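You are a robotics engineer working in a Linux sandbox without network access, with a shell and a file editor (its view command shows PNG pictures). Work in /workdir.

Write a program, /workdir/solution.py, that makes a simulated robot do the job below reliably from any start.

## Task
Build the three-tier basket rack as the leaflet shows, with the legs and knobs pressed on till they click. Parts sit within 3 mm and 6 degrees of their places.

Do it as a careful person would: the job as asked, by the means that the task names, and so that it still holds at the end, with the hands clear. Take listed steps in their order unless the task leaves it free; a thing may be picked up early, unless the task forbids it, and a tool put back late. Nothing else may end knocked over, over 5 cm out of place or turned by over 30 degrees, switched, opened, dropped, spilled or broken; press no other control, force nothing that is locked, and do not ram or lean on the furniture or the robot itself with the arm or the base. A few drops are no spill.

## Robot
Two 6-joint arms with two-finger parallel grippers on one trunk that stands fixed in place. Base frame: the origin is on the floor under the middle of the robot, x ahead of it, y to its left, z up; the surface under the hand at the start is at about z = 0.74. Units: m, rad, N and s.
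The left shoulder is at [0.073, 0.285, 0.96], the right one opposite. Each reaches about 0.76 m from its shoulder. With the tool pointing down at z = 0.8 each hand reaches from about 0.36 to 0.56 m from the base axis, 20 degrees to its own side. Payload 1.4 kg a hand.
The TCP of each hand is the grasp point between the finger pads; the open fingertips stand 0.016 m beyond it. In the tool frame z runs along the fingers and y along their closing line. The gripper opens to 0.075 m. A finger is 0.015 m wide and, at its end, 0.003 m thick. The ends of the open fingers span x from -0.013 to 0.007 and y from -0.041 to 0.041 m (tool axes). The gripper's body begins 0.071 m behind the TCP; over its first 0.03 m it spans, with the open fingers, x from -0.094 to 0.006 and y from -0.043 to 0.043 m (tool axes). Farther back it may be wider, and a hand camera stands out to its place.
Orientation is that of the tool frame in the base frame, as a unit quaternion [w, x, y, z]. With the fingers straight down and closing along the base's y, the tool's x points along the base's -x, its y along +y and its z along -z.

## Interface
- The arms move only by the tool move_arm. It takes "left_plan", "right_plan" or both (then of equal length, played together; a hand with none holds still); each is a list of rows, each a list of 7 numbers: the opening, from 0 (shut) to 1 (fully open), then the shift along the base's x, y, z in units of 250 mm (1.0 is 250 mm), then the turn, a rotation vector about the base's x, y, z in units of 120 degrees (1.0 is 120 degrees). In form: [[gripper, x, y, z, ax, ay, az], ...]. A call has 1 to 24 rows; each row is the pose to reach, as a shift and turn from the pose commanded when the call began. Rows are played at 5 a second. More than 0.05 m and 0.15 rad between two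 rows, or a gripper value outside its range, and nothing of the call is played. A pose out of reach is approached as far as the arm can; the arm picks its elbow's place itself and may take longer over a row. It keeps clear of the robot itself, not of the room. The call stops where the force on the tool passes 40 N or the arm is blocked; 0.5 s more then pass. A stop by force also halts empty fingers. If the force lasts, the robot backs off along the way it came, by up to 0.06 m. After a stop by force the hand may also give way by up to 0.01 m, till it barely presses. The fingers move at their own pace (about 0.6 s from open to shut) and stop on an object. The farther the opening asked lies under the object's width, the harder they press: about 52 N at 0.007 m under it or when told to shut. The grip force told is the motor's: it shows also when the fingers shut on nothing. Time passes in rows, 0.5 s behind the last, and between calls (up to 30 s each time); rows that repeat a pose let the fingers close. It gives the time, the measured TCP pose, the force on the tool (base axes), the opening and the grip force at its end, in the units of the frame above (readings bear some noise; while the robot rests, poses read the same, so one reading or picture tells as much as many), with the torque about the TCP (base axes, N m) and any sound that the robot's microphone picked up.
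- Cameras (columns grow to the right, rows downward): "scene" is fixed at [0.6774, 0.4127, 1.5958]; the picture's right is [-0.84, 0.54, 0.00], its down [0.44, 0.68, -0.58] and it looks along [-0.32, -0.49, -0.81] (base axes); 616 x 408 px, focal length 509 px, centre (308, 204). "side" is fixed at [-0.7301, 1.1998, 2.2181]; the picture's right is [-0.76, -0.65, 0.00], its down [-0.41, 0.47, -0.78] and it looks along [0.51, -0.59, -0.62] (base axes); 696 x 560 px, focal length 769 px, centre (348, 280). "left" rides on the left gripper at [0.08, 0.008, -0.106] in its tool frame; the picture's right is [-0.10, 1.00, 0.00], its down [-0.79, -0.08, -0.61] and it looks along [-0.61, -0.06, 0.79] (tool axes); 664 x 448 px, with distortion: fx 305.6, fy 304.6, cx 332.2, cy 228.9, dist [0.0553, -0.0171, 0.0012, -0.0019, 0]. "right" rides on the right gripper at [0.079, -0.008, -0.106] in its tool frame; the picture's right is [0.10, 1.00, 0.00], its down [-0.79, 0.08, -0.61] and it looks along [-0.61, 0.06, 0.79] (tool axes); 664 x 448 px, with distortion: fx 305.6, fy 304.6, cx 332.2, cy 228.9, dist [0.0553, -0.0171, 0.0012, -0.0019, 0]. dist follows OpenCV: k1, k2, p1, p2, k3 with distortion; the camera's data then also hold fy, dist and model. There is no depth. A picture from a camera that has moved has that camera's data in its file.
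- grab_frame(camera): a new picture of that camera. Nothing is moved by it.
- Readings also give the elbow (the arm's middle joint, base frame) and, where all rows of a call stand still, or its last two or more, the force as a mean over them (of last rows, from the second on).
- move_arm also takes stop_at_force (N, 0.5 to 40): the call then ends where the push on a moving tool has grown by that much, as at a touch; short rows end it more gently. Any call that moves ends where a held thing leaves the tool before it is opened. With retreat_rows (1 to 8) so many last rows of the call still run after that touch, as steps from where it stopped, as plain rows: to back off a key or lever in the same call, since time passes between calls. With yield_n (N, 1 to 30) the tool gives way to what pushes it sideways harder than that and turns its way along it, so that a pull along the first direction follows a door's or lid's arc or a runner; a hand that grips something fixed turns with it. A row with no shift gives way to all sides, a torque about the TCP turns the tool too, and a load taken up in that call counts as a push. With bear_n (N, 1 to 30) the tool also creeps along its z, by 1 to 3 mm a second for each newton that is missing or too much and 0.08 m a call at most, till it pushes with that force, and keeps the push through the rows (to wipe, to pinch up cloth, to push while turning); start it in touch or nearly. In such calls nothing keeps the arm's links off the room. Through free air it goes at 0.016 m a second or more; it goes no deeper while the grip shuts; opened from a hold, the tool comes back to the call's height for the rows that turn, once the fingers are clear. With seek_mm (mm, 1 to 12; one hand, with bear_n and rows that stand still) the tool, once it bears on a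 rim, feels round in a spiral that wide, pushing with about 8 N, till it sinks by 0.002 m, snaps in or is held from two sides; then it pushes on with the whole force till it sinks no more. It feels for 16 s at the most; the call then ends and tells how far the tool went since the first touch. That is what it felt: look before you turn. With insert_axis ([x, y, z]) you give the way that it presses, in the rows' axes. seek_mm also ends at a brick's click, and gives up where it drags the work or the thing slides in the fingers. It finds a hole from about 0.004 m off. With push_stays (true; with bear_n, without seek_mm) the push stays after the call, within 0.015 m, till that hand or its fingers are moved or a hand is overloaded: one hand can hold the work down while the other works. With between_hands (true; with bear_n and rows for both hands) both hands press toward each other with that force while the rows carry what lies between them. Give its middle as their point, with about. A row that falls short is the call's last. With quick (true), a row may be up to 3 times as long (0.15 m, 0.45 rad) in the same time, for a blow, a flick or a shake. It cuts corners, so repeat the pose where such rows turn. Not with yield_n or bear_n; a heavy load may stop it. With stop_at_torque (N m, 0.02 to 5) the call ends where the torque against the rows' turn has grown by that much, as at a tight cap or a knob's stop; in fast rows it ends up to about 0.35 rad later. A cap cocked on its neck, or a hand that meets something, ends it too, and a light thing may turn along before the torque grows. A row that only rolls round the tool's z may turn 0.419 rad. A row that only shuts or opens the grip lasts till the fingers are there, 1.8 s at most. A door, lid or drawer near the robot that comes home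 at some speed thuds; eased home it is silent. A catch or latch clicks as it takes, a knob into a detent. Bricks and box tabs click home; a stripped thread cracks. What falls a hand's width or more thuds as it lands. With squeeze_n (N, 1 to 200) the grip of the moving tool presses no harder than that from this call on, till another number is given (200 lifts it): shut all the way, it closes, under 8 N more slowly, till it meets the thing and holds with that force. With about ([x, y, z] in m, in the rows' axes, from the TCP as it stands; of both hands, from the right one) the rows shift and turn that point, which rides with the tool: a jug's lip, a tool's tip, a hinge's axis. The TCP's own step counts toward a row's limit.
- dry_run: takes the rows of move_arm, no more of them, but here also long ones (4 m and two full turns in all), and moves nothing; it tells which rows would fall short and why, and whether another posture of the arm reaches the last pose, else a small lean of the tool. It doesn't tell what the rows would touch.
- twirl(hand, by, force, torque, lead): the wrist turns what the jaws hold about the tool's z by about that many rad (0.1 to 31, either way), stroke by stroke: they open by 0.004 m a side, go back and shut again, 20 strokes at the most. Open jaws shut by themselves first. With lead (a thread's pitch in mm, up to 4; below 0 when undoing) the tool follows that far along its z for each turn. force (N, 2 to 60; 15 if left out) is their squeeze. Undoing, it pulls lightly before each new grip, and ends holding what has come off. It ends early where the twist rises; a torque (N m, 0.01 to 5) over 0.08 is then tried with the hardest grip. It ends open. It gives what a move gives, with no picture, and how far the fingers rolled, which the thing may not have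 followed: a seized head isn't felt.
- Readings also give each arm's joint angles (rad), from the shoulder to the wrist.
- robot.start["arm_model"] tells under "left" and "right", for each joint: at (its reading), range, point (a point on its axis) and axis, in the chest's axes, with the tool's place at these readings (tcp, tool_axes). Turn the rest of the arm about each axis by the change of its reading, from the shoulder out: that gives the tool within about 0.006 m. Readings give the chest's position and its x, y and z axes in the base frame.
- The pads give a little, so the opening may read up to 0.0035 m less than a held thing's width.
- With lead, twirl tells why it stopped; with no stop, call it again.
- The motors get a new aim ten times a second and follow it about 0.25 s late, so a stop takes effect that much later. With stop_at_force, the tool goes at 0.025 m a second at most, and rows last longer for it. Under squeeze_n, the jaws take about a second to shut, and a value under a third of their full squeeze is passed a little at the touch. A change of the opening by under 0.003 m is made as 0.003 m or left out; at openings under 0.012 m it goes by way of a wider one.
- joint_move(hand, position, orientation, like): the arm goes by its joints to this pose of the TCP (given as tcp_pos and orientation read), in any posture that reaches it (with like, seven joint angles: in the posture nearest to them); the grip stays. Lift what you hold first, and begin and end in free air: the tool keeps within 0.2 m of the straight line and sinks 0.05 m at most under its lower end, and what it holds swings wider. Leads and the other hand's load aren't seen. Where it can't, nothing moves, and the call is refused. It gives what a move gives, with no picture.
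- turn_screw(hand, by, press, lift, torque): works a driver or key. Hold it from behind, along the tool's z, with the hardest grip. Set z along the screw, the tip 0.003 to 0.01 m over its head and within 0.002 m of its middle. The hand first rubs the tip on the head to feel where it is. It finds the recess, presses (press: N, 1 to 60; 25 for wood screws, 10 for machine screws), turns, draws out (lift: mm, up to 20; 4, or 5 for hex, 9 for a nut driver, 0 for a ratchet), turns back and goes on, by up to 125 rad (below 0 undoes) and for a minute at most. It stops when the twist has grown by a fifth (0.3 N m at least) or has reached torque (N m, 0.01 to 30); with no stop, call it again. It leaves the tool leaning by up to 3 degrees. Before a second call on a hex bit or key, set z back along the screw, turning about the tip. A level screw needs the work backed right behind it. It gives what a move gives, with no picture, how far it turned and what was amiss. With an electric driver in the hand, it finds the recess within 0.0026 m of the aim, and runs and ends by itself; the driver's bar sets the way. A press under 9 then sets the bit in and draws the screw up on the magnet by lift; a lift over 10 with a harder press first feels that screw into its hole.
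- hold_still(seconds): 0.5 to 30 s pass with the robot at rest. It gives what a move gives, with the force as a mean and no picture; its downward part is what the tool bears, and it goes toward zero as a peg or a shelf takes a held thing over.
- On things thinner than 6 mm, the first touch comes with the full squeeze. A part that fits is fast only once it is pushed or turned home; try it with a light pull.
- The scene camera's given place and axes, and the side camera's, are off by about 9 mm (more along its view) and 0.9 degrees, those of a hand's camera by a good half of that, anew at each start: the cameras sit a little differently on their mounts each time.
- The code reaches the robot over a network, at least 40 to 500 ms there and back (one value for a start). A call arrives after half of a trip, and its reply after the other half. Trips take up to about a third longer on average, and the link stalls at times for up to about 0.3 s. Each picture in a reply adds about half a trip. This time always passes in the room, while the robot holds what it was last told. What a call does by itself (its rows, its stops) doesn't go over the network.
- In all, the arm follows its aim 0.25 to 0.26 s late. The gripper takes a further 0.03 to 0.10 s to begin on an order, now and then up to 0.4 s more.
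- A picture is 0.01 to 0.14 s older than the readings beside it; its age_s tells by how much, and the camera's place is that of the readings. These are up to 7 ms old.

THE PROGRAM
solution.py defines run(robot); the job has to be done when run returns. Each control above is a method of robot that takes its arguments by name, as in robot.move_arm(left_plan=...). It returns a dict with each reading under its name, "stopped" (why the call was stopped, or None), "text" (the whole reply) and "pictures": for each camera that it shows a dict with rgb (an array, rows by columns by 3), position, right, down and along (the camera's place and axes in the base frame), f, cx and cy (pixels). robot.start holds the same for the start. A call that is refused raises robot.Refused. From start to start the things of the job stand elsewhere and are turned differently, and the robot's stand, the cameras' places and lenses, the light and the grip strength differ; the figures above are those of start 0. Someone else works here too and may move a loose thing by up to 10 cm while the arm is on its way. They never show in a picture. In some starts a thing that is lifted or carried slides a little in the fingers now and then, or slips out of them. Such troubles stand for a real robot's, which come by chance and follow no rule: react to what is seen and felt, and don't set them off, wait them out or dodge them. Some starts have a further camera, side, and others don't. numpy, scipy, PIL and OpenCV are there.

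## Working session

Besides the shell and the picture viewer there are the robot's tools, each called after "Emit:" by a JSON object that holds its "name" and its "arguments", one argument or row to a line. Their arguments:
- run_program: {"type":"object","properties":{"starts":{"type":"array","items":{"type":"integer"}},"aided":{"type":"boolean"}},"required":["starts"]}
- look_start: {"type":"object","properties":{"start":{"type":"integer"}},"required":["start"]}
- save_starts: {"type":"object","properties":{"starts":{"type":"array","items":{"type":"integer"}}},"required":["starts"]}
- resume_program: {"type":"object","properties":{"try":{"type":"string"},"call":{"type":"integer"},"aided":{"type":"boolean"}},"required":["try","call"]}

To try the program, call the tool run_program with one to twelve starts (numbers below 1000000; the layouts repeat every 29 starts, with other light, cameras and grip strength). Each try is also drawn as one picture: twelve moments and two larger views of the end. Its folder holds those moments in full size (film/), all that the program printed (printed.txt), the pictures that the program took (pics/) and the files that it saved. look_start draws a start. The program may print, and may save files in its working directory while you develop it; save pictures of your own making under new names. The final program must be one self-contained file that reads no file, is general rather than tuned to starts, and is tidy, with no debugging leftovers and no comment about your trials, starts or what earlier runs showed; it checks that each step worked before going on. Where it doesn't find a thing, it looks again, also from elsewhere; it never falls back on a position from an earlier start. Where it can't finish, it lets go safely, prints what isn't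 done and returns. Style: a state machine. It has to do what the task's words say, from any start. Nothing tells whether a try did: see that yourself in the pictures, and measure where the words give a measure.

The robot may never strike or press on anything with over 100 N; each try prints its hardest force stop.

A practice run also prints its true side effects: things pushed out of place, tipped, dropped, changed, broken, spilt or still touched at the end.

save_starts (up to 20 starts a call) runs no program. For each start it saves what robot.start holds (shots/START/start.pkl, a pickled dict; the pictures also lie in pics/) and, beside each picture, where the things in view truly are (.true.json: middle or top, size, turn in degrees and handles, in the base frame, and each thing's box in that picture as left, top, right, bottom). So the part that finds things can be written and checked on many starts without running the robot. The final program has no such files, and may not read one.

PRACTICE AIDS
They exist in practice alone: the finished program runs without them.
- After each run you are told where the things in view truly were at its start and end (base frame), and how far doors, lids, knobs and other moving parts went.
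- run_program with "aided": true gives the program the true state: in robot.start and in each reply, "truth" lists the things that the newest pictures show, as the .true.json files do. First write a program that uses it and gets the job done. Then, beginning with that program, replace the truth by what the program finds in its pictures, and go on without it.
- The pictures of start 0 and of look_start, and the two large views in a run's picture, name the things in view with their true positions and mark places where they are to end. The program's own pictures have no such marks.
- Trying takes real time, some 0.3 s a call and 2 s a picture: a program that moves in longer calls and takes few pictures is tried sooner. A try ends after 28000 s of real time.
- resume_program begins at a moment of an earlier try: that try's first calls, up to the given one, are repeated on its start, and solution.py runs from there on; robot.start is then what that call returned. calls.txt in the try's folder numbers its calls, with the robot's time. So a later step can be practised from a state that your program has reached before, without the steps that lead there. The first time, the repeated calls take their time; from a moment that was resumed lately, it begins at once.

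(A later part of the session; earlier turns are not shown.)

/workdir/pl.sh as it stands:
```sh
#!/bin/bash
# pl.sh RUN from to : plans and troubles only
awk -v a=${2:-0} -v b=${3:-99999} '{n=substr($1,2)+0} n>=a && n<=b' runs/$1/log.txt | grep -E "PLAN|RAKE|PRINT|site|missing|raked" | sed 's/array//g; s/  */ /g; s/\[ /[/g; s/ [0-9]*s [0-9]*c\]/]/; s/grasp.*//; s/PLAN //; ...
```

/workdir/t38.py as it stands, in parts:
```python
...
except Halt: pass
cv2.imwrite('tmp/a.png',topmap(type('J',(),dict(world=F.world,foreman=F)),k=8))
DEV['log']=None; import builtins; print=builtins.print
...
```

Emit:
{"name": "run_program", "arguments": {
  "starts": [169,170,171,172,173,174,175,176,177,178,179,180]
}}

```text
start 169: the program ran to its end; ended at 1502 s after 714 calls; force stops 0; side effects: none; picture: runs/034_start169/film.png
truly, at the start (base frame, m): rack basket middle [0.607, -0.115, 0.767], turned 162.0 degrees; basket divider middle [0.452, -0.298, 0.771], turned -91.0 degrees; rack basket middle [0.635, 0.23, 0.767], turned 79.0 degrees; basket divider middle [0.488, -0.299, 0.771], turned -91.0 degrees; rack basket middle [0.751, -0.337, 0.767], turned -14.0 degrees; basket divider middle [0.524, -0.3, 0.771], turned -91.0 degrees; cutlery cup middle [0.432, 0.264, 0.762], turned 65.0 degrees; cutlery cup middle [0.405, -0.155, 0.762], turned -170.0 degrees; rack leg middle [0.373, 0.16, 0.75], turned -46.0 degrees; rack leg middle [0.44, 0.106, 0.75], turned 176.0 degrees; rack leg middle [0.518, 0.05, 0.75], turned 1.0 degrees; rack leg middle [0.72, 0.425, 0.75], turned 128.0 degrees; rack leg middle [0.348, 0.286, 0.75], turned 144.0 degrees; rack leg middle [0.35, 0.076, 0.75], turned -120.0 degrees; rack leg middle [0.533, 0.413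, 0.75], turned -120.0 degrees; rack leg middle [0.706, 0.074, 0.75], turned 149.0 degrees
truly, at the end (base frame, m): rack basket middle [0.452, -0.033, 0.767], turned 90.0 degrees; basket divider middle [0.452, -0.033, 0.769], turned -180.0 degrees; rack basket middle [0.451, -0.033, 0.869], turned 90.0 degrees; basket divider middle [0.451, -0.033, 0.871], turned -180.0 degrees; rack basket middle [0.451, -0.033, 0.971], turned 90.0 degrees; basket divider middle [0.452, -0.033, 0.973], turned -180.0 degrees; cutlery cup middle [0.452, 0.076, 0.966], turned 180.0 degrees; cutlery cup middle [0.451, -0.143, 0.966], turned 0.0 degrees; rack leg middle [0.391, -0.123, 0.92], turned 122.0 degrees; rack leg middle [0.392, 0.057, 0.818], turned -137.0 degrees; rack leg middle [0.512, 0.057, 0.818], turned 133.0 degrees; rack leg middle [0.391, 0.057, 0.92], turned -131.0 degrees; rack leg middle [0.392, -0.123, 0.818], turned 118.0 degrees; rack leg middle [0.511, 0.057, 0.92], turned 149.0 degrees; rack leg middle [0.511, -0.123, 0.92], turned -73.0 degrees; rack leg middle [0.512, -0.123, 0.818], turned 154.0 degrees
the leg can't be made out where it was
the leg can't be made out where it was
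The rack is built.
calls 714 sim 1501.6 cpu 160 real 2296

start 170: the program ran to its end; ended at 1520 s after 608 calls; force stops 0; side effects: none; picture: runs/034_start170/film.png
truly, at the start (base frame, m): rack basket middle [0.571, -0.061, 0.767], turned -88.0 degrees; basket divider middle [0.342, -0.333, 0.771], turned -95.0 degrees; rack basket middle [0.575, 0.245, 0.767], turned -90.0 degrees; basket divider middle [0.377, -0.336, 0.771], turned -95.0 degrees; rack basket middle [0.61, -0.374, 0.767], turned -86.0 degrees; basket divider middle [0.413, -0.34, 0.771], turned -95.0 degrees; cutlery cup middle [0.384, 0.112, 0.762], turned -22.0 degrees; cutlery cup middle [0.438, -0.038, 0.762], turned 175.0 degrees; rack leg middle [0.473, 0.142, 0.75], turned -50.0 degrees; rack leg middle [0.37, 0.196, 0.75], turned 110.0 degrees; rack leg middle [0.352, 0.341, 0.75], turned 147.0 degrees; rack leg middle [0.445, 0.255, 0.75], turned -97.0 degrees; rack leg middle [0.555, 0.398, 0.75], turned 170.0 degrees; rack leg middle [0.479, 0.079, 0.75], turned 49.0 degrees; rack leg middle [0.67, 0.089, 0.75], turned 9.0 degrees; rack leg middle [0.519, 0.1, 0.75], turned 71.0 degrees
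truly, at the end (base frame, m): rack basket middle [0.448, -0.075, 0.767], turned -89.0 degrees; basket divider middle [0.448, -0.075, 0.769], turned -179.0 degrees; rack basket middle [0.447, -0.075, 0.869], turned -89.0 degrees; basket divider middle [0.447, -0.075, 0.973], turned -179.0 degrees; rack basket middle [0.447, -0.075, 0.971], turned -89.0 degrees; basket divider middle [0.448, -0.075, 0.871], turned -179.0 degrees; cutlery cup middle [0.444, 0.034, 0.966], turned -179.0 degrees; cutlery cup middle [0.449, -0.184, 0.966], turned 1.0 degrees; rack leg middle [0.386, 0.014, 0.92], turned 139.0 degrees; rack leg middle [0.506, 0.016, 0.92], turned 152.0 degrees; rack leg middle [0.509, -0.164, 0.92], turned 112.0 degrees; rack leg middle [0.389, -0.166, 0.818], turned 129.0 degrees; rack leg middle [0.389, -0.166, 0.92], turned 120.0 degrees; rack leg middle [0.509, -0.164, 0.818], turned -164.0 degrees; rack leg middle [0.387, 0.014, 0.818], turned 39.0 degrees; rack leg middle [0.507, 0.016, 0.818], turned 128.0 degrees
the leg has slid in the fingers
The rack is built.
calls 608 sim 1519.6 cpu 133 real 2282

start 171: the program ran to its end; ended at 1446 s after 580 calls; force stops 0; side effects: none; picture: runs/034_start171/film.png
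truly, at the start (base frame, m): rack basket middle [0.572, -0.112, 0.767], turned -168.0 degrees; basket divider middle [0.323, -0.413, 0.771], turned -62.0 degrees; rack basket middle [0.534, 0.239, 0.767], turned -141.0 degrees; basket divider middle [0.354, -0.396, 0.771], turned -62.0 degrees; rack basket middle [0.651, -0.425, 0.767], turned 34.0 degrees; basket divider middle [0.386, -0.379, 0.771], turned -62.0 degrees; cutlery cup middle [0.409, -0.059, 0.762], turned -92.0 degrees; cutlery cup middle [0.429, -0.249, 0.762], turned -164.0 degrees; rack leg middle [0.344, 0.24, 0.75], turned -120.0 degrees; rack leg middle [0.242, 0.356, 0.75], turned 124.0 degrees; rack leg middle [0.426, 0.049, 0.75], turned 30.0 degrees; rack leg middle [0.571, 0.043, 0.75], turned -178.0 degrees; rack leg middle [0.352, 0.383, 0.75], turned 17.0 degrees; rack leg middle [0.356, 0.158, 0.75], turned 179.0 degrees; rack leg middle [0.289, 0.011, 0.75], turned -173.0 degrees; rack leg middle [0.252, 0.263, 0.75], turned 130.0 degrees
truly, at the end (base frame, m): rack basket middle [0.441, -0.03, 0.767], turned -90.0 degrees; basket divider middle [0.441, -0.03, 0.769], turned 0.0 degrees; rack basket middle [0.441, -0.03, 0.869], turned -90.0 degrees; basket divider middle [0.442, -0.031, 0.871], turned 0.0 degrees; rack basket middle [0.441, -0.03, 0.971], turned 90.0 degrees; basket divider middle [0.442, -0.03, 0.973], turned 0.0 degrees; cutlery cup middle [0.441, -0.139, 0.966], turned 0.0 degrees; cutlery cup middle [0.442, 0.079, 0.966], turned 180.0 degrees; rack leg middle [0.382, -0.121, 0.818], turned 129.0 degrees; rack leg middle [0.382, -0.121, 0.92], turned -27.0 degrees; rack leg middle [0.381, 0.059, 0.818], turned 108.0 degrees; rack leg middle [0.502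, -0.12, 0.818], turned 64.0 degrees; rack leg middle [0.381, 0.059, 0.92], turned -39.0 degrees; rack leg middle [0.502, -0.12, 0.92], turned -160.0 degrees; rack leg middle [0.501, 0.06, 0.818], turned -49.0 degrees; rack leg middle [0.501, 0.06, 0.92], turned 130.0 degrees
there is no room to grip the leg that way
the leg has slid in the fingers
The rack is built.
calls 580 sim 1445.6 cpu 138 real 2267

start 172: the program ran to its end; ended at 1527 s after 640 calls; force stops 0; side effects: none; picture: runs/034_start172/film.png
truly, at the start (base frame, m): rack basket middle [0.638, -0.081, 0.767], turned -6.0 degrees; basket divider middle [0.408, -0.248, 0.771], turned -101.0 degrees; rack basket middle [0.699, 0.272, 0.767], turned 91.0 degrees; basket divider middle [0.444, -0.255, 0.771], turned -101.0 degrees; rack basket middle [0.634, -0.265, 0.767], turned -10.0 degrees; basket divider middle [0.479, -0.262, 0.771], turned -101.0 degrees; cutlery cup middle [0.579, 0.17, 0.762], turned -80.0 degrees; cutlery cup middle [0.466, -0.07, 0.762], turned -80.0 degrees; rack leg middle [0.497, 0.315, 0.75], turned -16.0 degrees; rack leg middle [0.416, 0.465, 0.75], turned -108.0 degrees; rack leg middle [0.494, 0.177, 0.75], turned -166.0 degrees; rack leg middle [0.346, 0.307, 0.75], turned -26.0 degrees; rack leg middle [0.414, 0.204, 0.75], turned 90.0 degrees; rack leg middle [0.68, 0.109, 0.75], turned -23.0 degrees; rack leg middle [0.35, 0.203, 0.75], turned -104.0 degrees; rack leg middle [0.457, -0.003, 0.75], turned -168.0 degrees
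truly, at the end (base frame, m): rack basket middle [0.426, 0.016, 0.767], turned -88.0 degrees; basket divider middle [0.426, 0.016, 0.769], turned -178.0 degrees; rack basket middle [0.426, 0.016, 0.869], turned 92.0 degrees; basket divider middle [0.425, 0.016, 0.871], turned -178.0 degrees; rack basket middle [0.426, 0.016, 0.971], turned 92.0 degrees; basket divider middle [0.425, 0.015, 0.973], turned -178.0 degrees; cutlery cup middle [0.422, 0.125, 0.966], turned -178.0 degrees; cutlery cup middle [0.43, -0.094, 0.966], turned 2.0 degrees; rack leg middle [0.363, 0.104, 0.92], turned -38.0 degrees; rack leg middle [0.363, 0.104, 0.818], turned -39.0 degrees; rack leg middle [0.489, -0.072, 0.92], turned -29.0 degrees; rack leg middle [0.369, -0.076, 0.818], turned 119.0 degrees; rack leg middle [0.489, -0.072, 0.818], turned 142.0 degrees; rack leg middle [0.369, -0.076, 0.92], turned 154.0 degrees; rack leg middle [0.483, 0.108, 0.92], turned 100.0 degrees; rack leg middle [0.483, 0.108, 0.818], turned -148.0 degrees
there is no room to grip the leg that way
The rack is built.
calls 640 sim 1527.1 cpu 137 real 2317

start 173: the program ran to its end; ended at 1625 s after 707 calls; force stops 0; side effects: none; picture: runs/034_start173/film.png
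truly, at the start (base frame, m): rack basket middle [0.51, -0.15, 0.767], turned -90.0 degrees; basket divider middle [0.39, -0.434, 0.771], turned -100.0 degrees; rack basket middle [0.615, 0.07, 0.767], turned -95.0 degrees; basket divider middle [0.426, -0.44, 0.771], turned -100.0 degrees; rack basket middle [0.66, -0.519, 0.767], turned 154.0 degrees; basket divider middle [0.461, -0.447, 0.771], turned -100.0 degrees; cutlery cup middle [0.383, -0.081, 0.762], turned -121.0 degrees; cutlery cup middle [0.649, -0.125, 0.762], turned 159.0 degrees; rack leg middle [0.43, 0.259, 0.75], turned 146.0 degrees; rack leg middle [0.348, 0.024, 0.75], turned -39.0 degrees; rack leg middle [0.324, 0.204, 0.75], turned -170.0 degrees; rack leg middle [0.481, -0.011, 0.75], turned -8.0 degrees; rack leg middle [0.446, 0.18, 0.75], turned -146.0 degrees; rack leg middle [0.604, 0.246, 0.75], turned -47.0 degrees; rack leg middle [0.429, 0.117, 0.75], turned -170.0 degrees; rack leg middle [0.367, -0.207, 0.75], turned 82.0 degrees
truly, at the end (base frame, m): rack basket middle [0.419, -0.034, 0.767], turned -90.0 degrees; basket divider middle [0.42, -0.034, 0.769], turned 0.0 degrees; rack basket middle [0.419, -0.034, 0.869], turned -90.0 degrees; basket divider middle [0.419, -0.034, 0.871], turned -1.0 degrees; rack basket middle [0.42, -0.034, 0.971], turned -91.0 degrees; basket divider middle [0.42, -0.034, 0.973], turned -1.0 degrees; cutlery cup middle [0.419, -0.144, 0.966], turned -1.0 degrees; cutlery cup middle [0.421, 0.075, 0.966], turned 179.0 degrees; rack leg middle [0.359, -0.124, 0.818], turned 119.0 degrees; rack leg middle [0.479, -0.124, 0.818], turned 155.0 degrees; rack leg middle [0.36, 0.056, 0.818], turned 140.0 degrees; rack leg middle [0.48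, 0.056, 0.818], turned 68.0 degrees; rack leg middle [0.479, -0.124, 0.92], turned -69.0 degrees; rack leg middle [0.359, -0.123, 0.92], turned -153.0 degrees; rack leg middle [0.36, 0.057, 0.92], turned -56.0 degrees; rack leg middle [0.48, 0.056, 0.92], turned -124.0 degrees
something lies under the basket
something lies under the basket
something lies under the basket
The rack is built.
calls 707 sim 1624.7 cpu 193 real 2570

start 174: the program ran to its end; ended at 1286 s after 569 calls; force stops 0; side effects: none; picture: runs/034_start174/film.png
truly, at the start (base frame, m): rack basket middle [0.55, -0.167, 0.767], turned 7.0 degrees; basket divider middle [0.323, -0.541, 0.771], turned -81.0 degrees; rack basket middle [0.544, 0.158, 0.767], turned 138.0 degrees; basket divider middle [0.359, -0.535, 0.771], turned -81.0 degrees; rack basket middle [0.544, -0.395, 0.767], turned -102.0 degrees; basket divider middle [0.394, -0.529, 0.771], turned -81.0 degrees; cutlery cup middle [0.329, -0.378, 0.762], turned -55.0 degrees; cutlery cup middle [0.369, -0.158, 0.762], turned 148.0 degrees; rack leg middle [0.445, -0.022, 0.75], turned -89.0 degrees; rack leg middle [0.261, -0.298, 0.75], turned -14.0 degrees; rack leg middle [0.378, 0.271, 0.75], turned 55.0 degrees; rack leg middle [0.35, -0.067, 0.75], turned 8.0 degrees; rack leg middle [0.304, 0.129, 0.75], turned 77.0 degrees; rack leg middle [0.314, 0.219, 0.75], turned 88.0 degrees; rack leg middle [0.376, -0.005, 0.75], turned -12.0 degrees; rack leg middle [0.273, -0.105, 0.75], turned 82.0 degrees
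truly, at the end (base frame, m): rack basket middle [0.425, -0.016, 0.767], turned 80.0 degrees; basket divider middle [0.425, -0.017, 0.769], turned -10.0 degrees; rack basket middle [0.425, -0.016, 0.869], turned 80.0 degrees; basket divider middle [0.425, -0.017, 0.871], turned -10.0 degrees; rack basket middle [0.425, -0.017, 0.971], turned -100.0 degrees; basket divider middle [0.425, -0.017, 0.973], turned -10.0 degrees; cutlery cup middle [0.407, -0.125, 0.966], turned -10.0 degrees; cutlery cup middle [0.445, 0.091, 0.966], turned 170.0 degrees; rack leg middle [0.5, 0.062, 0.92], turned 75.0 degrees; rack leg middle [0.382, 0.083, 0.92], turned -143.0 degrees; rack leg middle [0.35, -0.095, 0.92], turned 179.0 degrees; rack leg middle [0.35, -0.094, 0.818], turned 119.0 degrees; rack leg middle [0.5, 0.062, 0.818], turned 151.0 degrees; rack leg middle [0.468, -0.115, 0.818], turned 140.0 degrees; rack leg middle [0.468, -0.116, 0.92], turned 129.0 degrees; rack leg middle [0.382, 0.083, 0.818], turned -128.0 degrees
the leg has slid in the fingers
The rack is built.
calls 569 sim 1286.2 cpu 135 real 2044

start 175: the program ran to its end; ended at 1441 s after 580 calls; force stops 0; side effects: none; picture: runs/034_start175/film.png
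truly, at the start (base frame, m): rack basket middle [0.508, -0.19, 0.767], turned -91.0 degrees; basket divider middle [0.368, -0.484, 0.771], turned -101.0 degrees; rack basket middle [0.638, 0.073, 0.767], turned 96.0 degrees; basket divider middle [0.403, -0.491, 0.771], turned -101.0 degrees; rack basket middle [0.682, -0.556, 0.767], turned -145.0 degrees; basket divider middle [0.439, -0.498, 0.771], turned -101.0 degrees; cutlery cup middle [0.545, -0.378, 0.762], turned -41.0 degrees; cutlery cup middle [0.632, -0.229, 0.762], turned 122.0 degrees; rack leg middle [0.468, 0.213, 0.75], turned -174.0 degrees; rack leg middle [0.643, 0.234, 0.75], turned -107.0 degrees; rack leg middle [0.346, 0.088, 0.75], turned -129.0 degrees; rack leg middle [0.315, -0.049, 0.75], turned 97.0 degrees; rack leg middle [0.382, -0.106, 0.75], turned -166.0 degrees; rack leg middle [0.624, -0.088, 0.75], turned -116.0 degrees; rack leg middle [0.401, 0.018, 0.75], turned -13.0 degrees; rack leg middle [0.475, 0.111, 0.75], turned -29.0 degrees
truly, at the end (base frame, m): rack basket middle [0.45, -0.049, 0.767], turned -90.0 degrees; basket divider middle [0.45, -0.049, 0.769], turned 0.0 degrees; rack basket middle [0.449, -0.05, 0.869], turned 90.0 degrees; basket divider middle [0.45, -0.05, 0.871], turned 0.0 degrees; rack basket middle [0.449, -0.049, 0.971], turned -90.0 degrees; basket divider middle [0.45, -0.049, 0.973], turned 0.0 degrees; cutlery cup middle [0.45, -0.159, 0.966], turned 0.0 degrees; cutlery cup middle [0.45, 0.06, 0.966], turned 180.0 degrees; rack leg middle [0.39, 0.041, 0.92], turned 109.0 degrees; rack leg middle [0.389, -0.139, 0.818], turned -143.0 degrees; rack leg middle [0.51, 0.04, 0.818], turned 148.0 degrees; rack leg middle [0.509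, -0.14, 0.818], turned -157.0 degrees; rack leg middle [0.51, 0.04, 0.92], turned -157.0 degrees; rack leg middle [0.389, -0.139, 0.92], turned 65.0 degrees; rack leg middle [0.509, -0.14, 0.92], turned -164.0 degrees; rack leg middle [0.39, 0.041, 0.818], turned 138.0 degrees
there is no room to grip the leg that way
there is no room to grip the leg that way
there is no room to grip the leg that way
the basket can't be made out where it was
The rack is built.
calls 580 sim 1440.5 cpu 137 real 2188

start 176: the program ran to its end; ended at 1176 s after 545 calls; force stops 0; side effects: none; picture: runs/034_start176/film.png
truly, at the start (base frame, m): rack basket middle [0.457, -0.136, 0.767], turned 88.0 degrees; basket divider middle [0.345, -0.47, 0.771], turned -82.0 degrees; rack basket middle [0.512, 0.221, 0.767], turned 94.0 degrees; basket divider middle [0.381, -0.464, 0.771], turned -82.0 degrees; rack basket middle [0.643, -0.442, 0.767], turned 49.0 degrees; basket divider middle [0.417, -0.459, 0.771], turned -82.0 degrees; cutlery cup middle [0.463, 0.047, 0.762], turned 32.0 degrees; cutlery cup middle [0.316, -0.223, 0.762], turned 80.0 degrees; rack leg middle [0.291, 0.3, 0.75], turned -146.0 degrees; rack leg middle [0.325, 0.192, 0.75], turned 83.0 degrees; rack leg middle [0.324, -0.042, 0.75], turned -29.0 degrees; rack leg middle [0.342, 0.094, 0.75], turned 143.0 degrees; rack leg middle [0.442, 0.391, 0.75], turned 96.0 degrees; rack leg middle [0.253, 0.183, 0.75], turned -140.0 degrees; rack leg middle [0.326, -0.118, 0.75], turned 150.0 degrees; rack leg middle [0.638, -0.135, 0.75], turned 3.0 degrees
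truly, at the end (base frame, m): rack basket middle [0.467, -0.078, 0.767], turned 91.0 degrees; basket divider middle [0.467, -0.078, 0.769], turned 1.0 degrees; rack basket middle [0.466, -0.078, 0.869], turned 91.0 degrees; basket divider middle [0.466, -0.078, 0.871], turned 1.0 degrees; rack basket middle [0.466, -0.078, 0.971], turned 91.0 degrees; basket divider middle [0.466, -0.078, 0.973], turned 1.0 degrees; cutlery cup middle [0.467, -0.187, 0.966], turned 1.0 degrees; cutlery cup middle [0.463, 0.031, 0.966], turned -179.0 degrees; rack leg middle [0.406, 0.012, 0.818], turned -50.0 degrees; rack leg middle [0.526, 0.013, 0.818], turned 152.0 degrees; rack leg middle [0.405, 0.012, 0.92], turned -82.0 degrees; rack leg middle [0.527, -0.167, 0.818], turned -160.0 degrees; rack leg middle [0.525, 0.013, 0.92], turned -59.0 degrees; rack leg middle [0.527, -0.167, 0.92], turned -72.0 degrees; rack leg middle [0.407, -0.168, 0.92], turned 120.0 degrees; rack leg middle [0.407, -0.168, 0.818], turned -109.0 degrees
the leg has slid in the fingers
The rack is built.
calls 545 sim 1176.0 cpu 130 real 1936

start 177: the program ran to its end; ended at 1499 s after 562 calls; force stops 0; side effects: none; picture: runs/034_start177/film.png
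truly, at the start (base frame, m): rack basket middle [0.439, -0.182, 0.767], turned 77.0 degrees; basket divider middle [0.342, -0.5, 0.771], turned -88.0 degrees; rack basket middle [0.546, 0.152, 0.767], turned -136.0 degrees; basket divider middle [0.378, -0.499, 0.771], turned -88.0 degrees; rack basket middle [0.557, -0.438, 0.767], turned -71.0 degrees; basket divider middle [0.414, -0.497, 0.771], turned -88.0 degrees; cutlery cup middle [0.302, 0.206, 0.762], turned 22.0 degrees; cutlery cup middle [0.295, -0.302, 0.762], turned 146.0 degrees; rack leg middle [0.25, -0.085, 0.75], turned -91.0 degrees; rack leg middle [0.642, -0.139, 0.75], turned -128.0 degrees; rack leg middle [0.238, -0.165, 0.75], turned -166.0 degrees; rack leg middle [0.311, -0.166, 0.75], turned 73.0 degrees; rack leg middle [0.345, 0.072, 0.75], turned 12.0 degrees; rack leg middle [0.353, -0.002, 0.75], turned 159.0 degrees; rack leg middle [0.376, 0.153, 0.75], turned -104.0 degrees; rack leg middle [0.312, -0.091, 0.75], turned 7.0 degrees
truly, at the end (base frame, m): rack basket middle [0.463, -0.085, 0.767], turned 79.0 degrees; basket divider middle [0.463, -0.086, 0.769], turned -11.0 degrees; rack basket middle [0.463, -0.085, 0.869], turned -101.0 degrees; basket divider middle [0.464, -0.085, 0.871], turned -11.0 degrees; rack basket middle [0.463, -0.085, 0.971], turned -101.0 degrees; basket divider middle [0.463, -0.085, 0.973], turned -12.0 degrees; cutlery cup middle [0.44, -0.192, 0.966], turned -11.0 degrees; cutlery cup middle [0.484, 0.022, 0.966], turned 169.0 degrees; rack leg middle [0.504, -0.185, 0.92], turned 99.0 degrees; rack leg middle [0.422, 0.015, 0.92], turned 105.0 degrees; rack leg middle [0.387, -0.161, 0.92], turned 109.0 degrees; rack leg middle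 [0.422, 0.015, 0.818], turned -142.0 degrees; rack leg middle [0.54, -0.008, 0.92], turned 150.0 degrees; rack leg middle [0.387, -0.162, 0.818], turned 138.0 degrees; rack leg middle [0.54, -0.009, 0.818], turned 147.0 degrees; rack leg middle [0.504, -0.185, 0.818], turned 96.0 degrees
there is no room to grip the basket that way
the right hand can't make out the leg
the knob doesn't click
The rack is built.
calls 562 sim 1499.0 cpu 131 real 2421

start 178: the program ran to its end; ended at 1285 s after 615 calls; force stops 0; side effects: none; picture: runs/034_start178/film.png
truly, at the start (base frame, m): rack basket middle [0.46, -0.1, 0.767], turned -90.0 degrees; basket divider middle [0.283, -0.438, 0.771], turned -77.0 degrees; rack basket middle [0.573, 0.165, 0.767], turned -72.0 degrees; basket divider middle [0.318, -0.43, 0.771], turned -77.0 degrees; rack basket middle [0.663, -0.413, 0.767], turned 54.0 degrees; basket divider middle [0.354, -0.422, 0.771], turned -77.0 degrees; cutlery cup middle [0.274, -0.048, 0.762], turned -44.0 degrees; cutlery cup middle [0.422, 0.048, 0.762], turned -91.0 degrees; rack leg middle [0.452, 0.322, 0.75], turned 142.0 degrees; rack leg middle [0.368, 0.026, 0.75], turned -102.0 degrees; rack leg middle [0.401, 0.23, 0.75], turned 162.0 degrees; rack leg middle [0.43, 0.132, 0.75], turned 75.0 degrees; rack leg middle [0.329, 0.049, 0.75], turned 64.0 degrees; rack leg middle [0.322, 0.116, 0.75], turned 27.0 degrees; rack leg middle [0.345, -0.123, 0.75], turned -101.0 degrees; rack leg middle [0.263, 0.201, 0.75], turned 28.0 degrees
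truly, at the end (base frame, m): rack basket middle [0.445, -0.079, 0.767], turned -95.0 degrees; basket divider middle [0.445, -0.08, 0.973], turned -5.0 degrees; rack basket middle [0.445, -0.08, 0.869], turned -95.0 degrees; basket divider middle [0.444, -0.08, 0.871], turned -5.0 degrees; rack basket middle [0.445, -0.08, 0.971], turned 85.0 degrees; basket divider middle [0.446, -0.08, 0.769], turned -5.0 degrees; cutlery cup middle [0.434, -0.189, 0.966], turned -5.0 degrees; cutlery cup middle [0.453, 0.029, 0.966], turned 175.0 degrees; rack leg middle [0.393, 0.015, 0.92], turned -85.0 degrees; rack leg middle [0.513, 0.004, 0.92], turned 153.0 degrees; rack leg middle [0.376, -0.164, 0.92], turned -74.0 degrees; rack leg middle [0.496, -0.175, 0.92], turned 156.0 degrees; rack leg middle [0.376, -0.163, 0.818], turned 127.0 degrees; rack leg middle [0.394, 0.016, 0.818], turned 136.0 degrees; rack leg middle [0.513, 0.004, 0.818], turned 26.0 degrees; rack leg middle [0.496, -0.175, 0.818], turned 127.0 degrees
the knob can't be made out where it was
the red basket isn't where it was
The rack is built.
calls 615 sim 1284.7 cpu 145 real 2169

start 179: the program ran to its end; ended at 1355 s after 594 calls; force stops 0; side effects: none; picture: runs/034_start179/film.png
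truly, at the start (base frame, m): rack basket middle [0.518, -0.16, 0.767], turned -87.0 degrees; basket divider middle [0.361, -0.437, 0.771], turned -82.0 degrees; rack basket middle [0.611, 0.179, 0.767], turned -92.0 degrees; basket divider middle [0.397, -0.432, 0.771], turned -82.0 degrees; rack basket middle [0.612, -0.483, 0.767], turned 175.0 degrees; basket divider middle [0.432, -0.427, 0.771], turned -82.0 degrees; cutlery cup middle [0.385, -0.251, 0.762], turned -43.0 degrees; cutlery cup middle [0.669, -0.212, 0.762], turned -135.0 degrees; rack leg middle [0.43, 0.146, 0.75], turned 172.0 degrees; rack leg middle [0.41, -0.005, 0.75], turned -160.0 degrees; rack leg middle [0.346, -0.159, 0.75], turned 44.0 degrees; rack leg middle [0.459, 0.253, 0.75], turned 128.0 degrees; rack leg middle [0.353, 0.203, 0.75], turned -6.0 degrees; rack leg middle [0.657, -0.061, 0.75], turned 10.0 degrees; rack leg middle [0.365, 0.309, 0.75], turned -16.0 degrees; rack leg middle [0.465, 0.072, 0.75], turned -17.0 degrees
truly, at the end (base frame, m): rack basket middle [0.411, 0.015, 0.767], turned -100.0 degrees; basket divider middle [0.411, 0.015, 0.769], turned -10.0 degrees; rack basket middle [0.411, 0.014, 0.869], turned -100.0 degrees; basket divider middle [0.411, 0.014, 0.871], turned -10.0 degrees; rack basket middle [0.411, 0.014, 0.971], turned -100.0 degrees; basket divider middle [0.412, 0.014, 0.973], turned -10.0 degrees; cutlery cup middle [0.392, -0.094, 0.966], turned -10.0 degrees; cutlery cup middle [0.431, 0.121, 0.966], turned 170.0 degrees; rack leg middle [0.454, -0.084, 0.818], turned -162.0 degrees; rack leg middle [0.486, 0.092, 0.92], turned 22.0 degrees; rack leg middle [0.367, 0.113, 0.92], turned 91.0 degrees; rack leg middle [0.367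, 0.114, 0.818], turned -39.0 degrees; rack leg middle [0.336, -0.063, 0.818], turned 131.0 degrees; rack leg middle [0.336, -0.064, 0.92], turned 158.0 degrees; rack leg middle [0.486, 0.093, 0.818], turned 149.0 degrees; rack leg middle [0.454, -0.085, 0.92], turned 163.0 degrees
the leg can't be made out where it was
The rack is built.
calls 594 sim 1354.4 cpu 125 real 2147

start 180: the program ran to its end; ended at 1359 s after 607 calls; force stops 0; side effects: none; picture: runs/034_start180/film.png
truly, at the start (base frame, m): rack basket middle [0.51, -0.2, 0.767], turned -90.0 degrees; basket divider middle [0.328, -0.517, 0.771], turned -92.0 degrees; rack basket middle [0.607, 0.028, 0.767], turned -96.0 degrees; basket divider middle [0.364, -0.519, 0.771], turned -92.0 degrees; rack basket middle [0.514, -0.548, 0.767], turned 91.0 degrees; basket divider middle [0.4, -0.52, 0.771], turned -92.0 degrees; cutlery cup middle [0.495, 0.186, 0.762], turned 81.0 degrees; cutlery cup middle [0.65, -0.398, 0.762], turned -34.0 degrees; rack leg middle [0.309, -0.099, 0.75], turned 82.0 degrees; rack leg middle [0.459, -0.038, 0.75], turned 33.0 degrees; rack leg middle [0.419, 0.134, 0.75], turned -59.0 degrees; rack leg middle [0.378, 0.053, 0.75], turned -176.0 degrees; rack leg middle [0.549, 0.191, 0.75], turned -90.0 degrees; rack leg middle [0.362, 0.217, 0.75], turned -78.0 degrees; rack leg middle [0.385, -0.046, 0.75], turned 7.0 degrees; rack leg middle [0.383, -0.282, 0.75], turned -53.0 degrees
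truly, at the end (base frame, m): rack basket middle [0.422, -0.078, 0.767], turned -89.0 degrees; basket divider middle [0.422, -0.078, 0.769], turned 1.0 degrees; rack basket middle [0.422, -0.079, 0.869], turned -89.0 degrees; basket divider middle [0.423, -0.079, 0.871], turned 1.0 degrees; rack basket middle [0.422, -0.079, 0.971], turned 91.0 degrees; basket divider middle [0.422, -0.079, 0.973], turned 1.0 degrees; cutlery cup middle [0.42, 0.03, 0.966], turned -179.0 degrees; cutlery cup middle [0.423, -0.189, 0.966], turned 1.0 degrees; rack leg middle [0.484, -0.168, 0.92], turned -64.0 degrees; rack leg middle [0.36, 0.01, 0.92], turned -97.0 degrees; rack leg middle [0.48, 0.012, 0.92], turned 49.0 degrees; rack leg middle [0.364, -0.169, 0.818], turned 108.0 degrees; rack leg middle [0.364, -0.17, 0.92], turned 21.0 degrees; rack leg middle [0.481, 0.013, 0.818], turned 149.0 degrees; rack leg middle [0.361, 0.011, 0.818], turned -153.0 degrees; rack leg middle [0.484, -0.167, 0.818], turned -157.0 degrees
there is no room to grip the knob that way
The rack is built.
calls 607 sim 1359.3 cpu 158 real 2256
```

```bash
cd /workdir; cat > tmp/ends.py <<'EOF'
import cv2,glob,sys,numpy as np
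ims=[]
for d in sorted(glob.glob(f'runs/{sys.argv[1]}_start*')):
    im=cv2.imread(sorted(glob.glob(d+'/film/11_*.png'))[0]); h,w=im.shape[:2]
    b,g,r=[im[...,k].astype(int) for k in range(3)]
    m=((r>g*2)&(r>b*2)&(r>70)).astype(np.uint8)
    n,l,s,c=cv2.connectedComponentsWithStats(cv2.morphologyEx(m,cv2.MORPH_CLOSE,np.ones((7,7))))
    k=1+s[1:,4].argmax(); x,y=c[k]; half=int(max(s[k,2],s[k,3])*0.95)
    M=np.array([[200/half,0,200-200/half*x],[0,200/half,160-200/half*y]])
    t=cv2.warpAffine(im,M,(400,400),flags=cv2.INTER_CUBIC); cv2.putText(t,d[-3:],(5,20),0,.7,(0,0,255),2); ims.append(t)
while len(ims)%4: ims.append(ims[0]*0)
cv2.imwrite('tmp/a.png',np.vstack([np.hstack(ims[k:k+4]) for k in range(0,len(ims),4)]))
EOF
python3 tmp/ends.py 034; grep -c CRASH runs/034*/log.txt; ./pl.sh 034_start173 0 260 | cut -c1-170
```

```text
runs/034_start169/log.txt:0
runs/034_start170/log.txt:0
runs/034_start171/log.txt:0
runs/034_start172/log.txt:0
runs/034_start173/log.txt:0
runs/034_start174/log.txt:0
runs/034_start175/log.txt:0
runs/034_start176/log.txt:0
runs/034_start177/log.txt:0
runs/034_start178/log.txt:0
runs/034_start179/log.txt:0
runs/034_start180/log.txt:0
   searches x12
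[58] site [0.42 -0.03] 90.0
[58] blue cup r c0.3 at[373 -75 767] tilt9 -> spot r c0.3 at[513 -323 767] tilt9 
[71] black knob r c0.6 at[438 67 761] tilt18 -> spot r c0.6 at[390 -280 761] tilt18 
[85] blue cup r c1.3 at[626 -112 772] tilt36 -> spot r c1.2 at[531 -417 772] tilt36 
[99] leg l c0.6 at[352 18 760] tilt0 -> spot l c0.7 at[330 124 760] tilt0 
[113] green basket r c0.4 at[504 -239 772] tilt9 -> spot r c0.4 at[417 -124 772] tilt9 
[127] PRINT something lies under the basket
[127] green basket r c0.0 at[421 -114 783] tilt10 -> spot r c1.1 at[416 -124 770] tilt9 
[132] PRINT something lies under the basket
[132] green basket r c0.0 at[419 -116 784] tilt10 -> spot r c2.1 at[416 -124 770] tilt9 
[137] PRINT something lies under the basket
[137] green basket r c0.0 at[420 -115 783] tilt10 -> spot r c0.2 at[568 -241 771] tilt10 
   searches x8
[165] site [0.42 -0.03] 90.0
[165] leg l c0.7 at[471 7 760] tilt9 -> spot l c0.9 at[498 134 760] tilt9 
[180] site [0.42 -0.03] 90.0
[180] green basket r c0.6 at[525 -171 773] tilt0 -> spot r c0.5 at[357 -65 773] tilt0 
[197] divider r c0.4 at[389 -430 784] tilt9 -> SEAT r c0.3 at[418 -30 782] tilt9 
[227] leg l c1.1 at[328 128 759] tilt36 -> SEAT l c1.0 at[473 -112 836] tilt54 
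[250] leg l c1.1 at[498 150 760] tilt27 -> SEAT l c1.2 at[472 65 825] tilt63 
```

View /workdir/tmp/a.png

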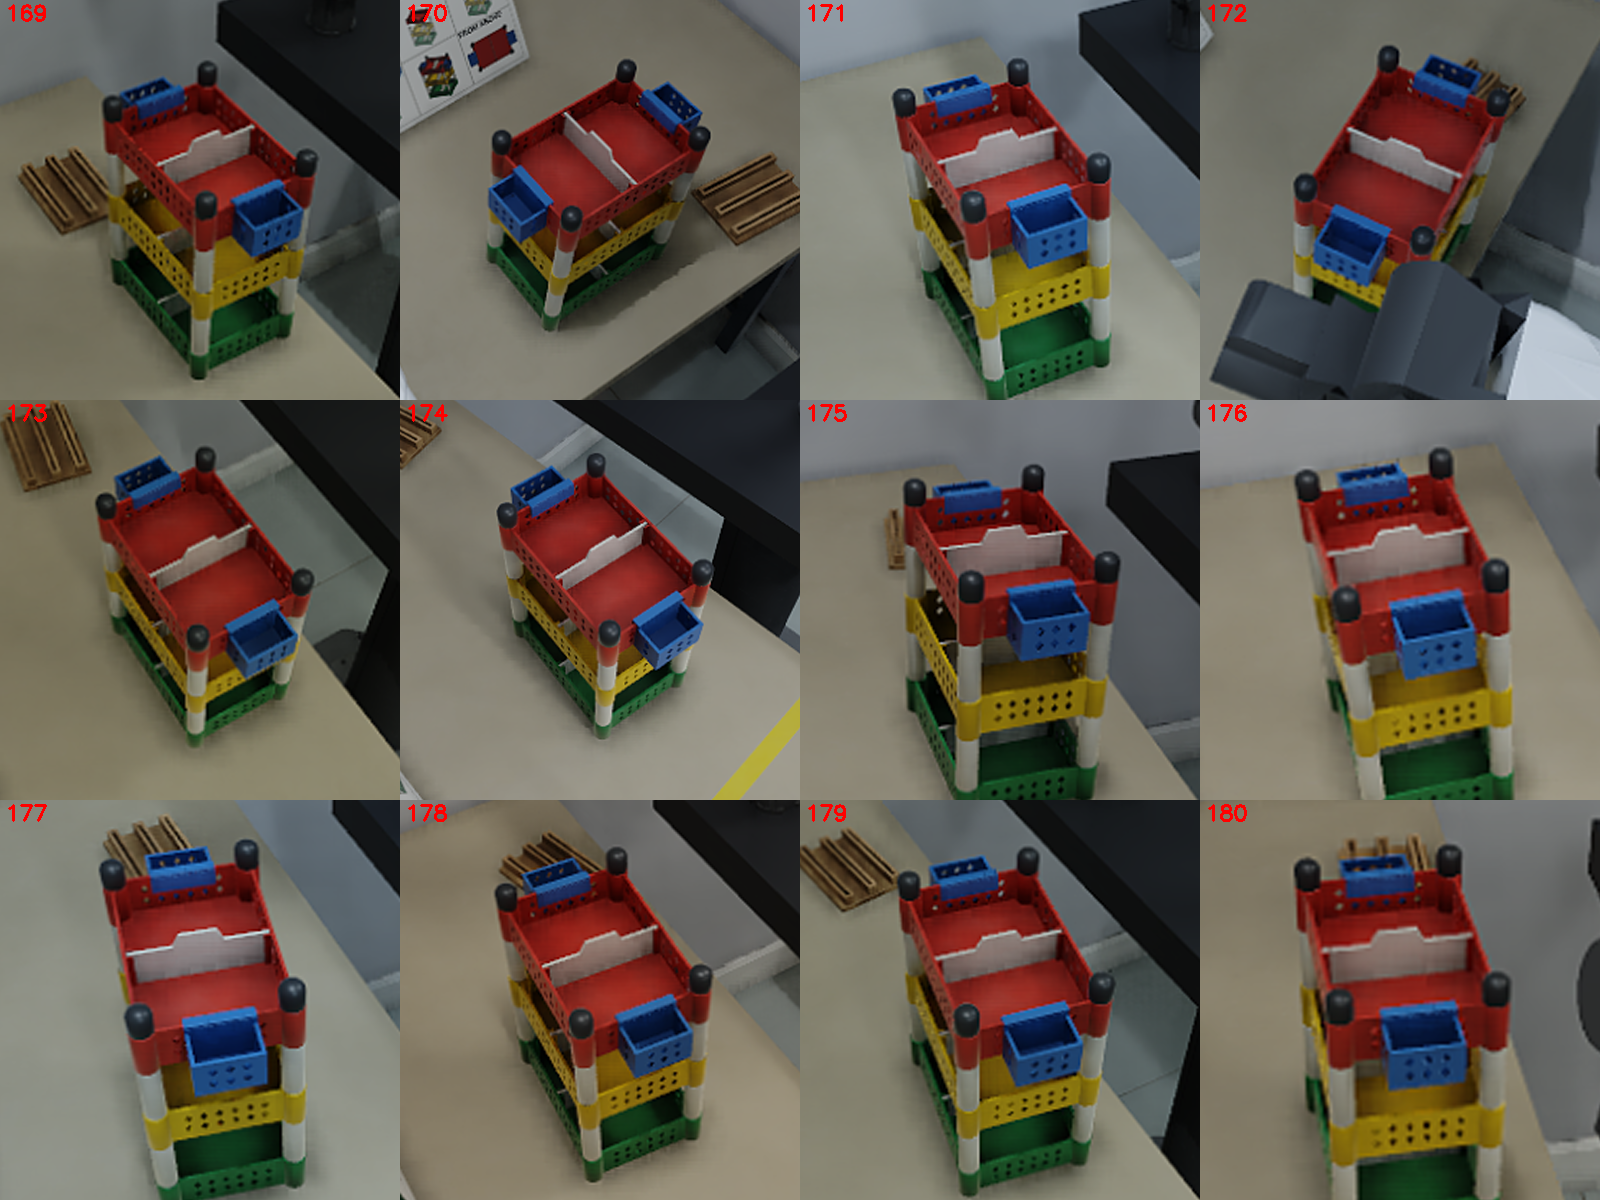

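```bash
cd /workdir && cat src/g_find.py
```

```text
# ---------------------------------------------------------------- finding parts in a picture

BENCH_LOW, BENCH_HIGH = np.array([0.19, -0.78]), np.array([0.87, 0.62])
MADE_OUT = 0.55
UNUSUAL = 0.09
RIGID = 0.01 * MM, 0.01 * DEG


def loose(shift, turn, lift=0.7 * MM, lean=0.2 * DEG):
    """Standard deviations of a pose that is free mostly in the plane."""
    return np.array([shift, shift, lift, lean, lean, turn])


class Evidence:
    """How well one picture bears out a body at its pose."""

    def __init__(self, view, body, others):
        match = Match(view, body, others, False)
        self.shown = self.edges = self.fill = self.spill = self.score = 0.0
        if match.outer.sum() < 12:
            return
        relative = inv(view.world()) @ body.world()
        self.shown = len(match.points) / max(len(body.shape.in_sight(inv(relative)[:3, 3])[0]), 1)
        match.search(1.5)
        self.edges = np.average((np.abs(match.errors()) < 1.0) & (match.weights > 0), weights=0.4 + 0.6 * match.outer)
        pixels, normals = view.project(match.in_camera())[match.outer], match.normals[match.outer]
        like = view.likeness(body.colour)
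        self.fill = (sample(like, pixels[:, None] - normals[:, None] * [[2], [3.5], [5]]) > 0).any(1).mean()
        self.spill = (sample(like, pixels[:, None] + normals[:, None] * [[2.5], [4]]) > 0.3).all(1).mean()
        self.score = 0.6 * self.edges + 0.4 * self.fill - 0.5 * self.spill + 0.08 * (body.kind is HOLDER)


def lattice(*steps):
    """Nudges on a grid, given by (largest, step) in mm or degrees for each of the six axes, or 0 for none."""
    ticks = [np.arange(-step[0], step[0] + 0.01, step[1]) if step else [0.0] for step in steps]
    return np.stack(np.meshgrid(*ticks), -1).reshape(-1, 6) * ([MM] * 3 + [DEG] * 3)


def locate(view, bodies, free, others, searches, least=MADE_OUT):
    """Fit the bodies in several ways from the same start, and keep the fit that bears the first of them out best. A
    search is a reach in pixels, or a lattice of nudges to be tried on the first free node."""
    nodes, best = list(free), None
    priors = [node.place for node in nodes]
    for search in searches:
        spreads, reach = dict(free), search
        if not np.isscalar(search):
            spreads[nodes[0]], reach = np.maximum(free[nodes[0]], search.max(0) / 3), 3
            view.scan(bodies, others, nodes[0], search, spreads[nodes[0]])
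        Fit([view], spreads, bodies, others, reach)
        seen = Evidence(view, bodies[0], others)
        if not best or seen.edges > best[0].edges + 0.04:
            best = seen, [node.place for node in nodes]
        for node, prior in zip(nodes, priors):
            node.place = prior
        if best[0].edges > 0.76:
            break
    for node, place in zip(nodes, best[1] if best[0].edges >= least else priors):
        node.place = place
    return best[0]


LEG_SIDES = np.vstack([ring(0, 0, z * MM, (10 if z < 60 else 5.5) * MM, 14) for z in range(2, 72, 4)])
LEG_MOUTH = np.vstack([ring(0, 0, 0, radius * MM, 8) for radius in (1.5, 3.5)])
ROLLS = lattice((24, 2), (4, 4 / 3), 0, 0, 0, (8, 4))
NUDGES = lattice((4, 1), (4, 1), 0, 0, 0, (6, 2))


def shading(view, leg, others, nudges):
    """The poses of a lying leg for nudges along, across and round it, and how well the picture has each white on
    top, dark in the socket and not white beyond its outline."""
    eye = apply(inv(leg.place), view.world()[:3, 3])
    top = LEG_SIDES[unit(LEG_SIDES * [1, 1, 0]) @ leg.place[2, :3] > 0.4]
    top = top[(leg.shape.hit(eye, top - eye) > 1 - 1.5 * MM / np.linalg.norm(eye)) & view.unhidden(leg, top, others)]
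    top = top[view.shown(apply(inv(view.world()) @ leg.place, top))[1]]
    rim, _, normals, outer = view.outline(leg, others)
    frame = flat_pose(*leg.middle(), math.atan2(leg.place[1, 2], leg.place[0, 2]))
    places = frame @ poses(nudges[:, :3], turns(nudges[:, 5], 2)) @ inv(frame) @ leg.place
    if len(top) < 8 or outer.sum() < 16:
        return places, np.zeros(len(places))
    cameras = inv(view.world()) @ places

    def share(colour, points, aside=0):
        pixels = view.project(points @ np.swapaxes(cameras[:, :3, :3], 1, 2) + cameras[:, None, :3, 3]) + aside
        return (1 + sample(view.likeness(colour), pixels).mean(1)) / 2

    socket, stud = np.clip(np.array([-1, 1]) * unit(eye)[2] / 2 - 0.1, 0, 0.25)
    return places, (share("white", top) - share("white", rim[outer][::2], 2 * normals[outer][::2])
                    - socket * (1 - share("dark", LEG_MOUTH)) - stud * share("dark", LEG_MOUTH + leg.shape.high * EZ))


def settle(view, part, others, free, searches):
    """Fit a loose part to a picture. A lying leg has a faint outline, and is fitted by its shading, both ways round."""
    if part.kind is not LEG or abs(part.place[2, 2]) > 0.5:
        return locate(view, [part] + part.contents, free, others, searches, 0)
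    fits, priors = [], [node.place for node in free]
    for turn in (0, math.pi):
        part.place = pose(part.middle()) @ flat_pose(0, 0, 0, turn) @ pose(-part.middle()) @ part.place
        for _ in range(2):
            places, scores = shading(view, part, others, ROLLS)
            part.place = places[(scores - 0.1 * np.abs(ROLLS) @ [1, 1, 0, 0, 0, 0.05]).argmax()]
        tight = {**free, part: np.minimum(free[part], loose(2 * MM, 3 * DEG))}
        seen = locate(view, [part], tight, others, (3, NUDGES), 0)
        seen.score = 0.35 * seen.edges + 0.65 * shading(view, part, others, np.zeros((1, 6)))[1][0]
        fits.append((seen, [node.place for node in free]))
        for node, prior in zip(free, priors):
            node.place = prior
    margin = 0.01 + 0.25 * (1 - fits[1][0].score) * (part.trust() > 0.2)
    seen, places = fits[int(fits[1][0].score > fits[0][0].score + margin)]
    for node, place in zip(free, places):
        node.place = place
    return seen


def unexplained(view, colour, known):
    """The likeness to a colour, without what the known bodies account for or may hide."""
    like = view.likeness(colour)
    for body in known:
        mask = view.silhouette(body.shape, body.world())
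        if body.colour == colour:
            like[cv2.dilate(mask, disc(3)) > 0] = 0
        else:
            like[(mask > 0) & (like < 0)] *= 0.3
    return like


class Blob:
    """A patch of one colour, in a window of the picture that is scaled to suit a kind of part."""

    def __init__(self, view, kind, like, mask, floor):
        self.view, self.kind, self.floor = view, kind, floor
        self.centre = np.array([columns.mean(), rows.mean()])
        self.point = view.point_at(self.centre, floor + min(kind.shape.middle[2], 0.02))
        if self.point is None or (self.point[:2] < BENCH_LOW).any() or (self.point[:2] > BENCH_HIGH).any():
            self.point = None
            return
        seen = apply(inv(view.world()), self.point)
        reach = kind.shape.radius * view.focus[0] * np.linalg.norm(seen) / seen[2] ** 2
        self.scale, self.rim = min(1.0, 36 / reach), disc(int(min(reach, 36) / 6) + 1)
        self.area = len(rows) * self.scale ** 2
        self.low = np.array([columns.min(), rows.min()]) - 1.5 * reach
        size = ((np.array([columns.max(), rows.max()]) + 1.5 * reach - self.low) * self.scale).astype(int)
        near = np.where(cv2.dilate(mask, disc(3)) > 0, like, np.minimum(like, 0))
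        to_window = np.c_[np.eye(2) * self.scale, (0.5 - self.low) * self.scale - 0.5]
        self.like, self.unlike = (cv2.warpAffine(cv2.blur(np.maximum(sign * near, 0), (round(1 / self.scale),) * 2),
                                                 to_window, tuple(int(n) for n in size)) for sign in (1, -1))

    def drawn(self, place):
        return self.view.silhouette(self.kind.shape, place, self.scale, self.low, self.like.shape)

    def slid(self, place, start, end):
        """The pose slid along its floor as from one pixel to another."""
        start, end = (self.view.point_at(pixel, self.point[2]) for pixel in (start, end))
        return None if start is None or end is None else pose(end - start) @ place

    def guess(self, rest, yaw):
        """The pose of this rest and yaw whose silhouette overlaps the patch best, and that overlap."""
        place = flat_pose(self.point[0], self.point[1], self.floor, yaw) @ rest
        for _ in range(2):
            mask = self.drawn(place)
            m = cv2.moments(mask * (self.like + self.unlike + 0.05))
            if m["m00"] < 3 or self.area < 0.15 * m["m00"]:
                return 0.0, place
            centre = self.low + np.array([m["m10"], m["m01"]]) / m["m00"] / self.scale
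            place = self.slid(place, centre, self.centre)
            if place is None:
                return 0.0, place
        mask = self.drawn(place)
        wide = cv2.dilate(mask, self.rim)
        x, y, w, h = cv2.boundingRect(wide)
        if w < 3:
            return 0.0, place
        mask, wide = (a[y:y + h, x:x + w].astype(np.float32) for a in (mask, wide))
        inside, wrong, whole = (cv2.matchTemplate(a, b, cv2.TM_CCORR)
                                for a, b in ((self.like, mask), (self.unlike, mask), (self.like, wide)))
        overlap = inside / (whole + wrong + 0.2 * (mask.sum() - inside - wrong) + 1)
        _, best, _, at = cv2.minMaxLoc(overlap)
        place = self.slid(place, self.centre, self.centre + (np.array(at) - [x, y]) / self.scale)
        return (0.0 if place is None else best), place

    def guesses(self, rests):
        if self.point is None:
            return []
        return [self.guess(rest, yaw) for rest in rests
                for yaw in np.arange(0, 2 * math.pi / (self.kind.fold if abs(rest[2, 2]) > 0.99 else 1), 15 * DEG)]


def floor_under(view, mask, known):
    """The level of the basket's floor, or else the bench, on which a patch of the picture lies."""
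    pixel, floors = np.argwhere(mask).mean(0)[::-1], [TABLE]
    for basket in known:
        if basket.kind is BASKET and basket.world()[2, 2] > 0.99:
            floor = basket.world()[2, 3] + FLOOR
            point = view.point_at(pixel, floor + 8 * MM)
            if point is not None and (np.abs(apply(inv(basket.world()), point)[:2]) < POSTS[-1, :2]).all():
                floors.append(floor)
    return max(floors)


def find(view, kind, colour, known, rests=None, free=None, least=0.7, level=TABLE):
    """The parts of a kind that a picture shows besides the known bodies, best first."""
    found = []
    like = unexplained(view, colour, known)
    if kind is HOLDER:
        like = np.maximum(like, cv2.morphologyEx(np.minimum(like, 1), cv2.MORPH_CLOSE, disc(14)))
    solid = cv2.morphologyEx((like > 0.3).astype(np.uint8), cv2.MORPH_CLOSE, disc(1))
    count, labels, stats, _ = cv2.connectedComponentsWithStats(solid)
    blobs = [(labels == k).astype(np.uint8) for k in range(1, count) if stats[k, 4] > 40]
    while blobs:
        blob = blobs.pop()
        floor = level if kind in (BASKET, HOLDER) else floor_under(view, blob, known)
        options = Blob(view, kind, like, blob, floor).guesses(rests or kind.rests)
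        options.sort(key=lambda option: -option[0])
        tried, best = [], None
        for score, place in options:
            if score < max(0.4, options[0][0] - 0.18) or len(tried) == 4:
                break
            if any(kind.alike(place, other) for other in tried):
                continue
            tried.append(place)
            part = Part(kind, colour, place)
            seen = settle(view, part, known + found + part.contents, {part: loose(0.01, 0.2) if free is None else free},
                          (12 if kind.shape.radius > 0.04 else 7,))
            part.score = seen.score - 0.1 * (1 - seen.shown) - UNUSUAL * kind.tipped(place)
            if seen.shown > 0.4 and part.score > (best.score if best else least):
                part.distance = np.linalg.norm(part.middle() - view.world()[:3, 3]) / seen.shown ** 0.5
                part.place, best = kind.level(part.place, place) if free is None else part.place, part
        if best:
            found.append(best)
            taken = cv2.dilate(view.silhouette(kind.shape, best.place), disc(2)) > 0
            like[taken] = 0
            if (blob[taken] > 0).any() and blob[~taken].sum() > 0.25 * blob[taken].sum():
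                blobs.append(blob * ~taken)
    return sorted(found, key=lambda part: -part.score)
```

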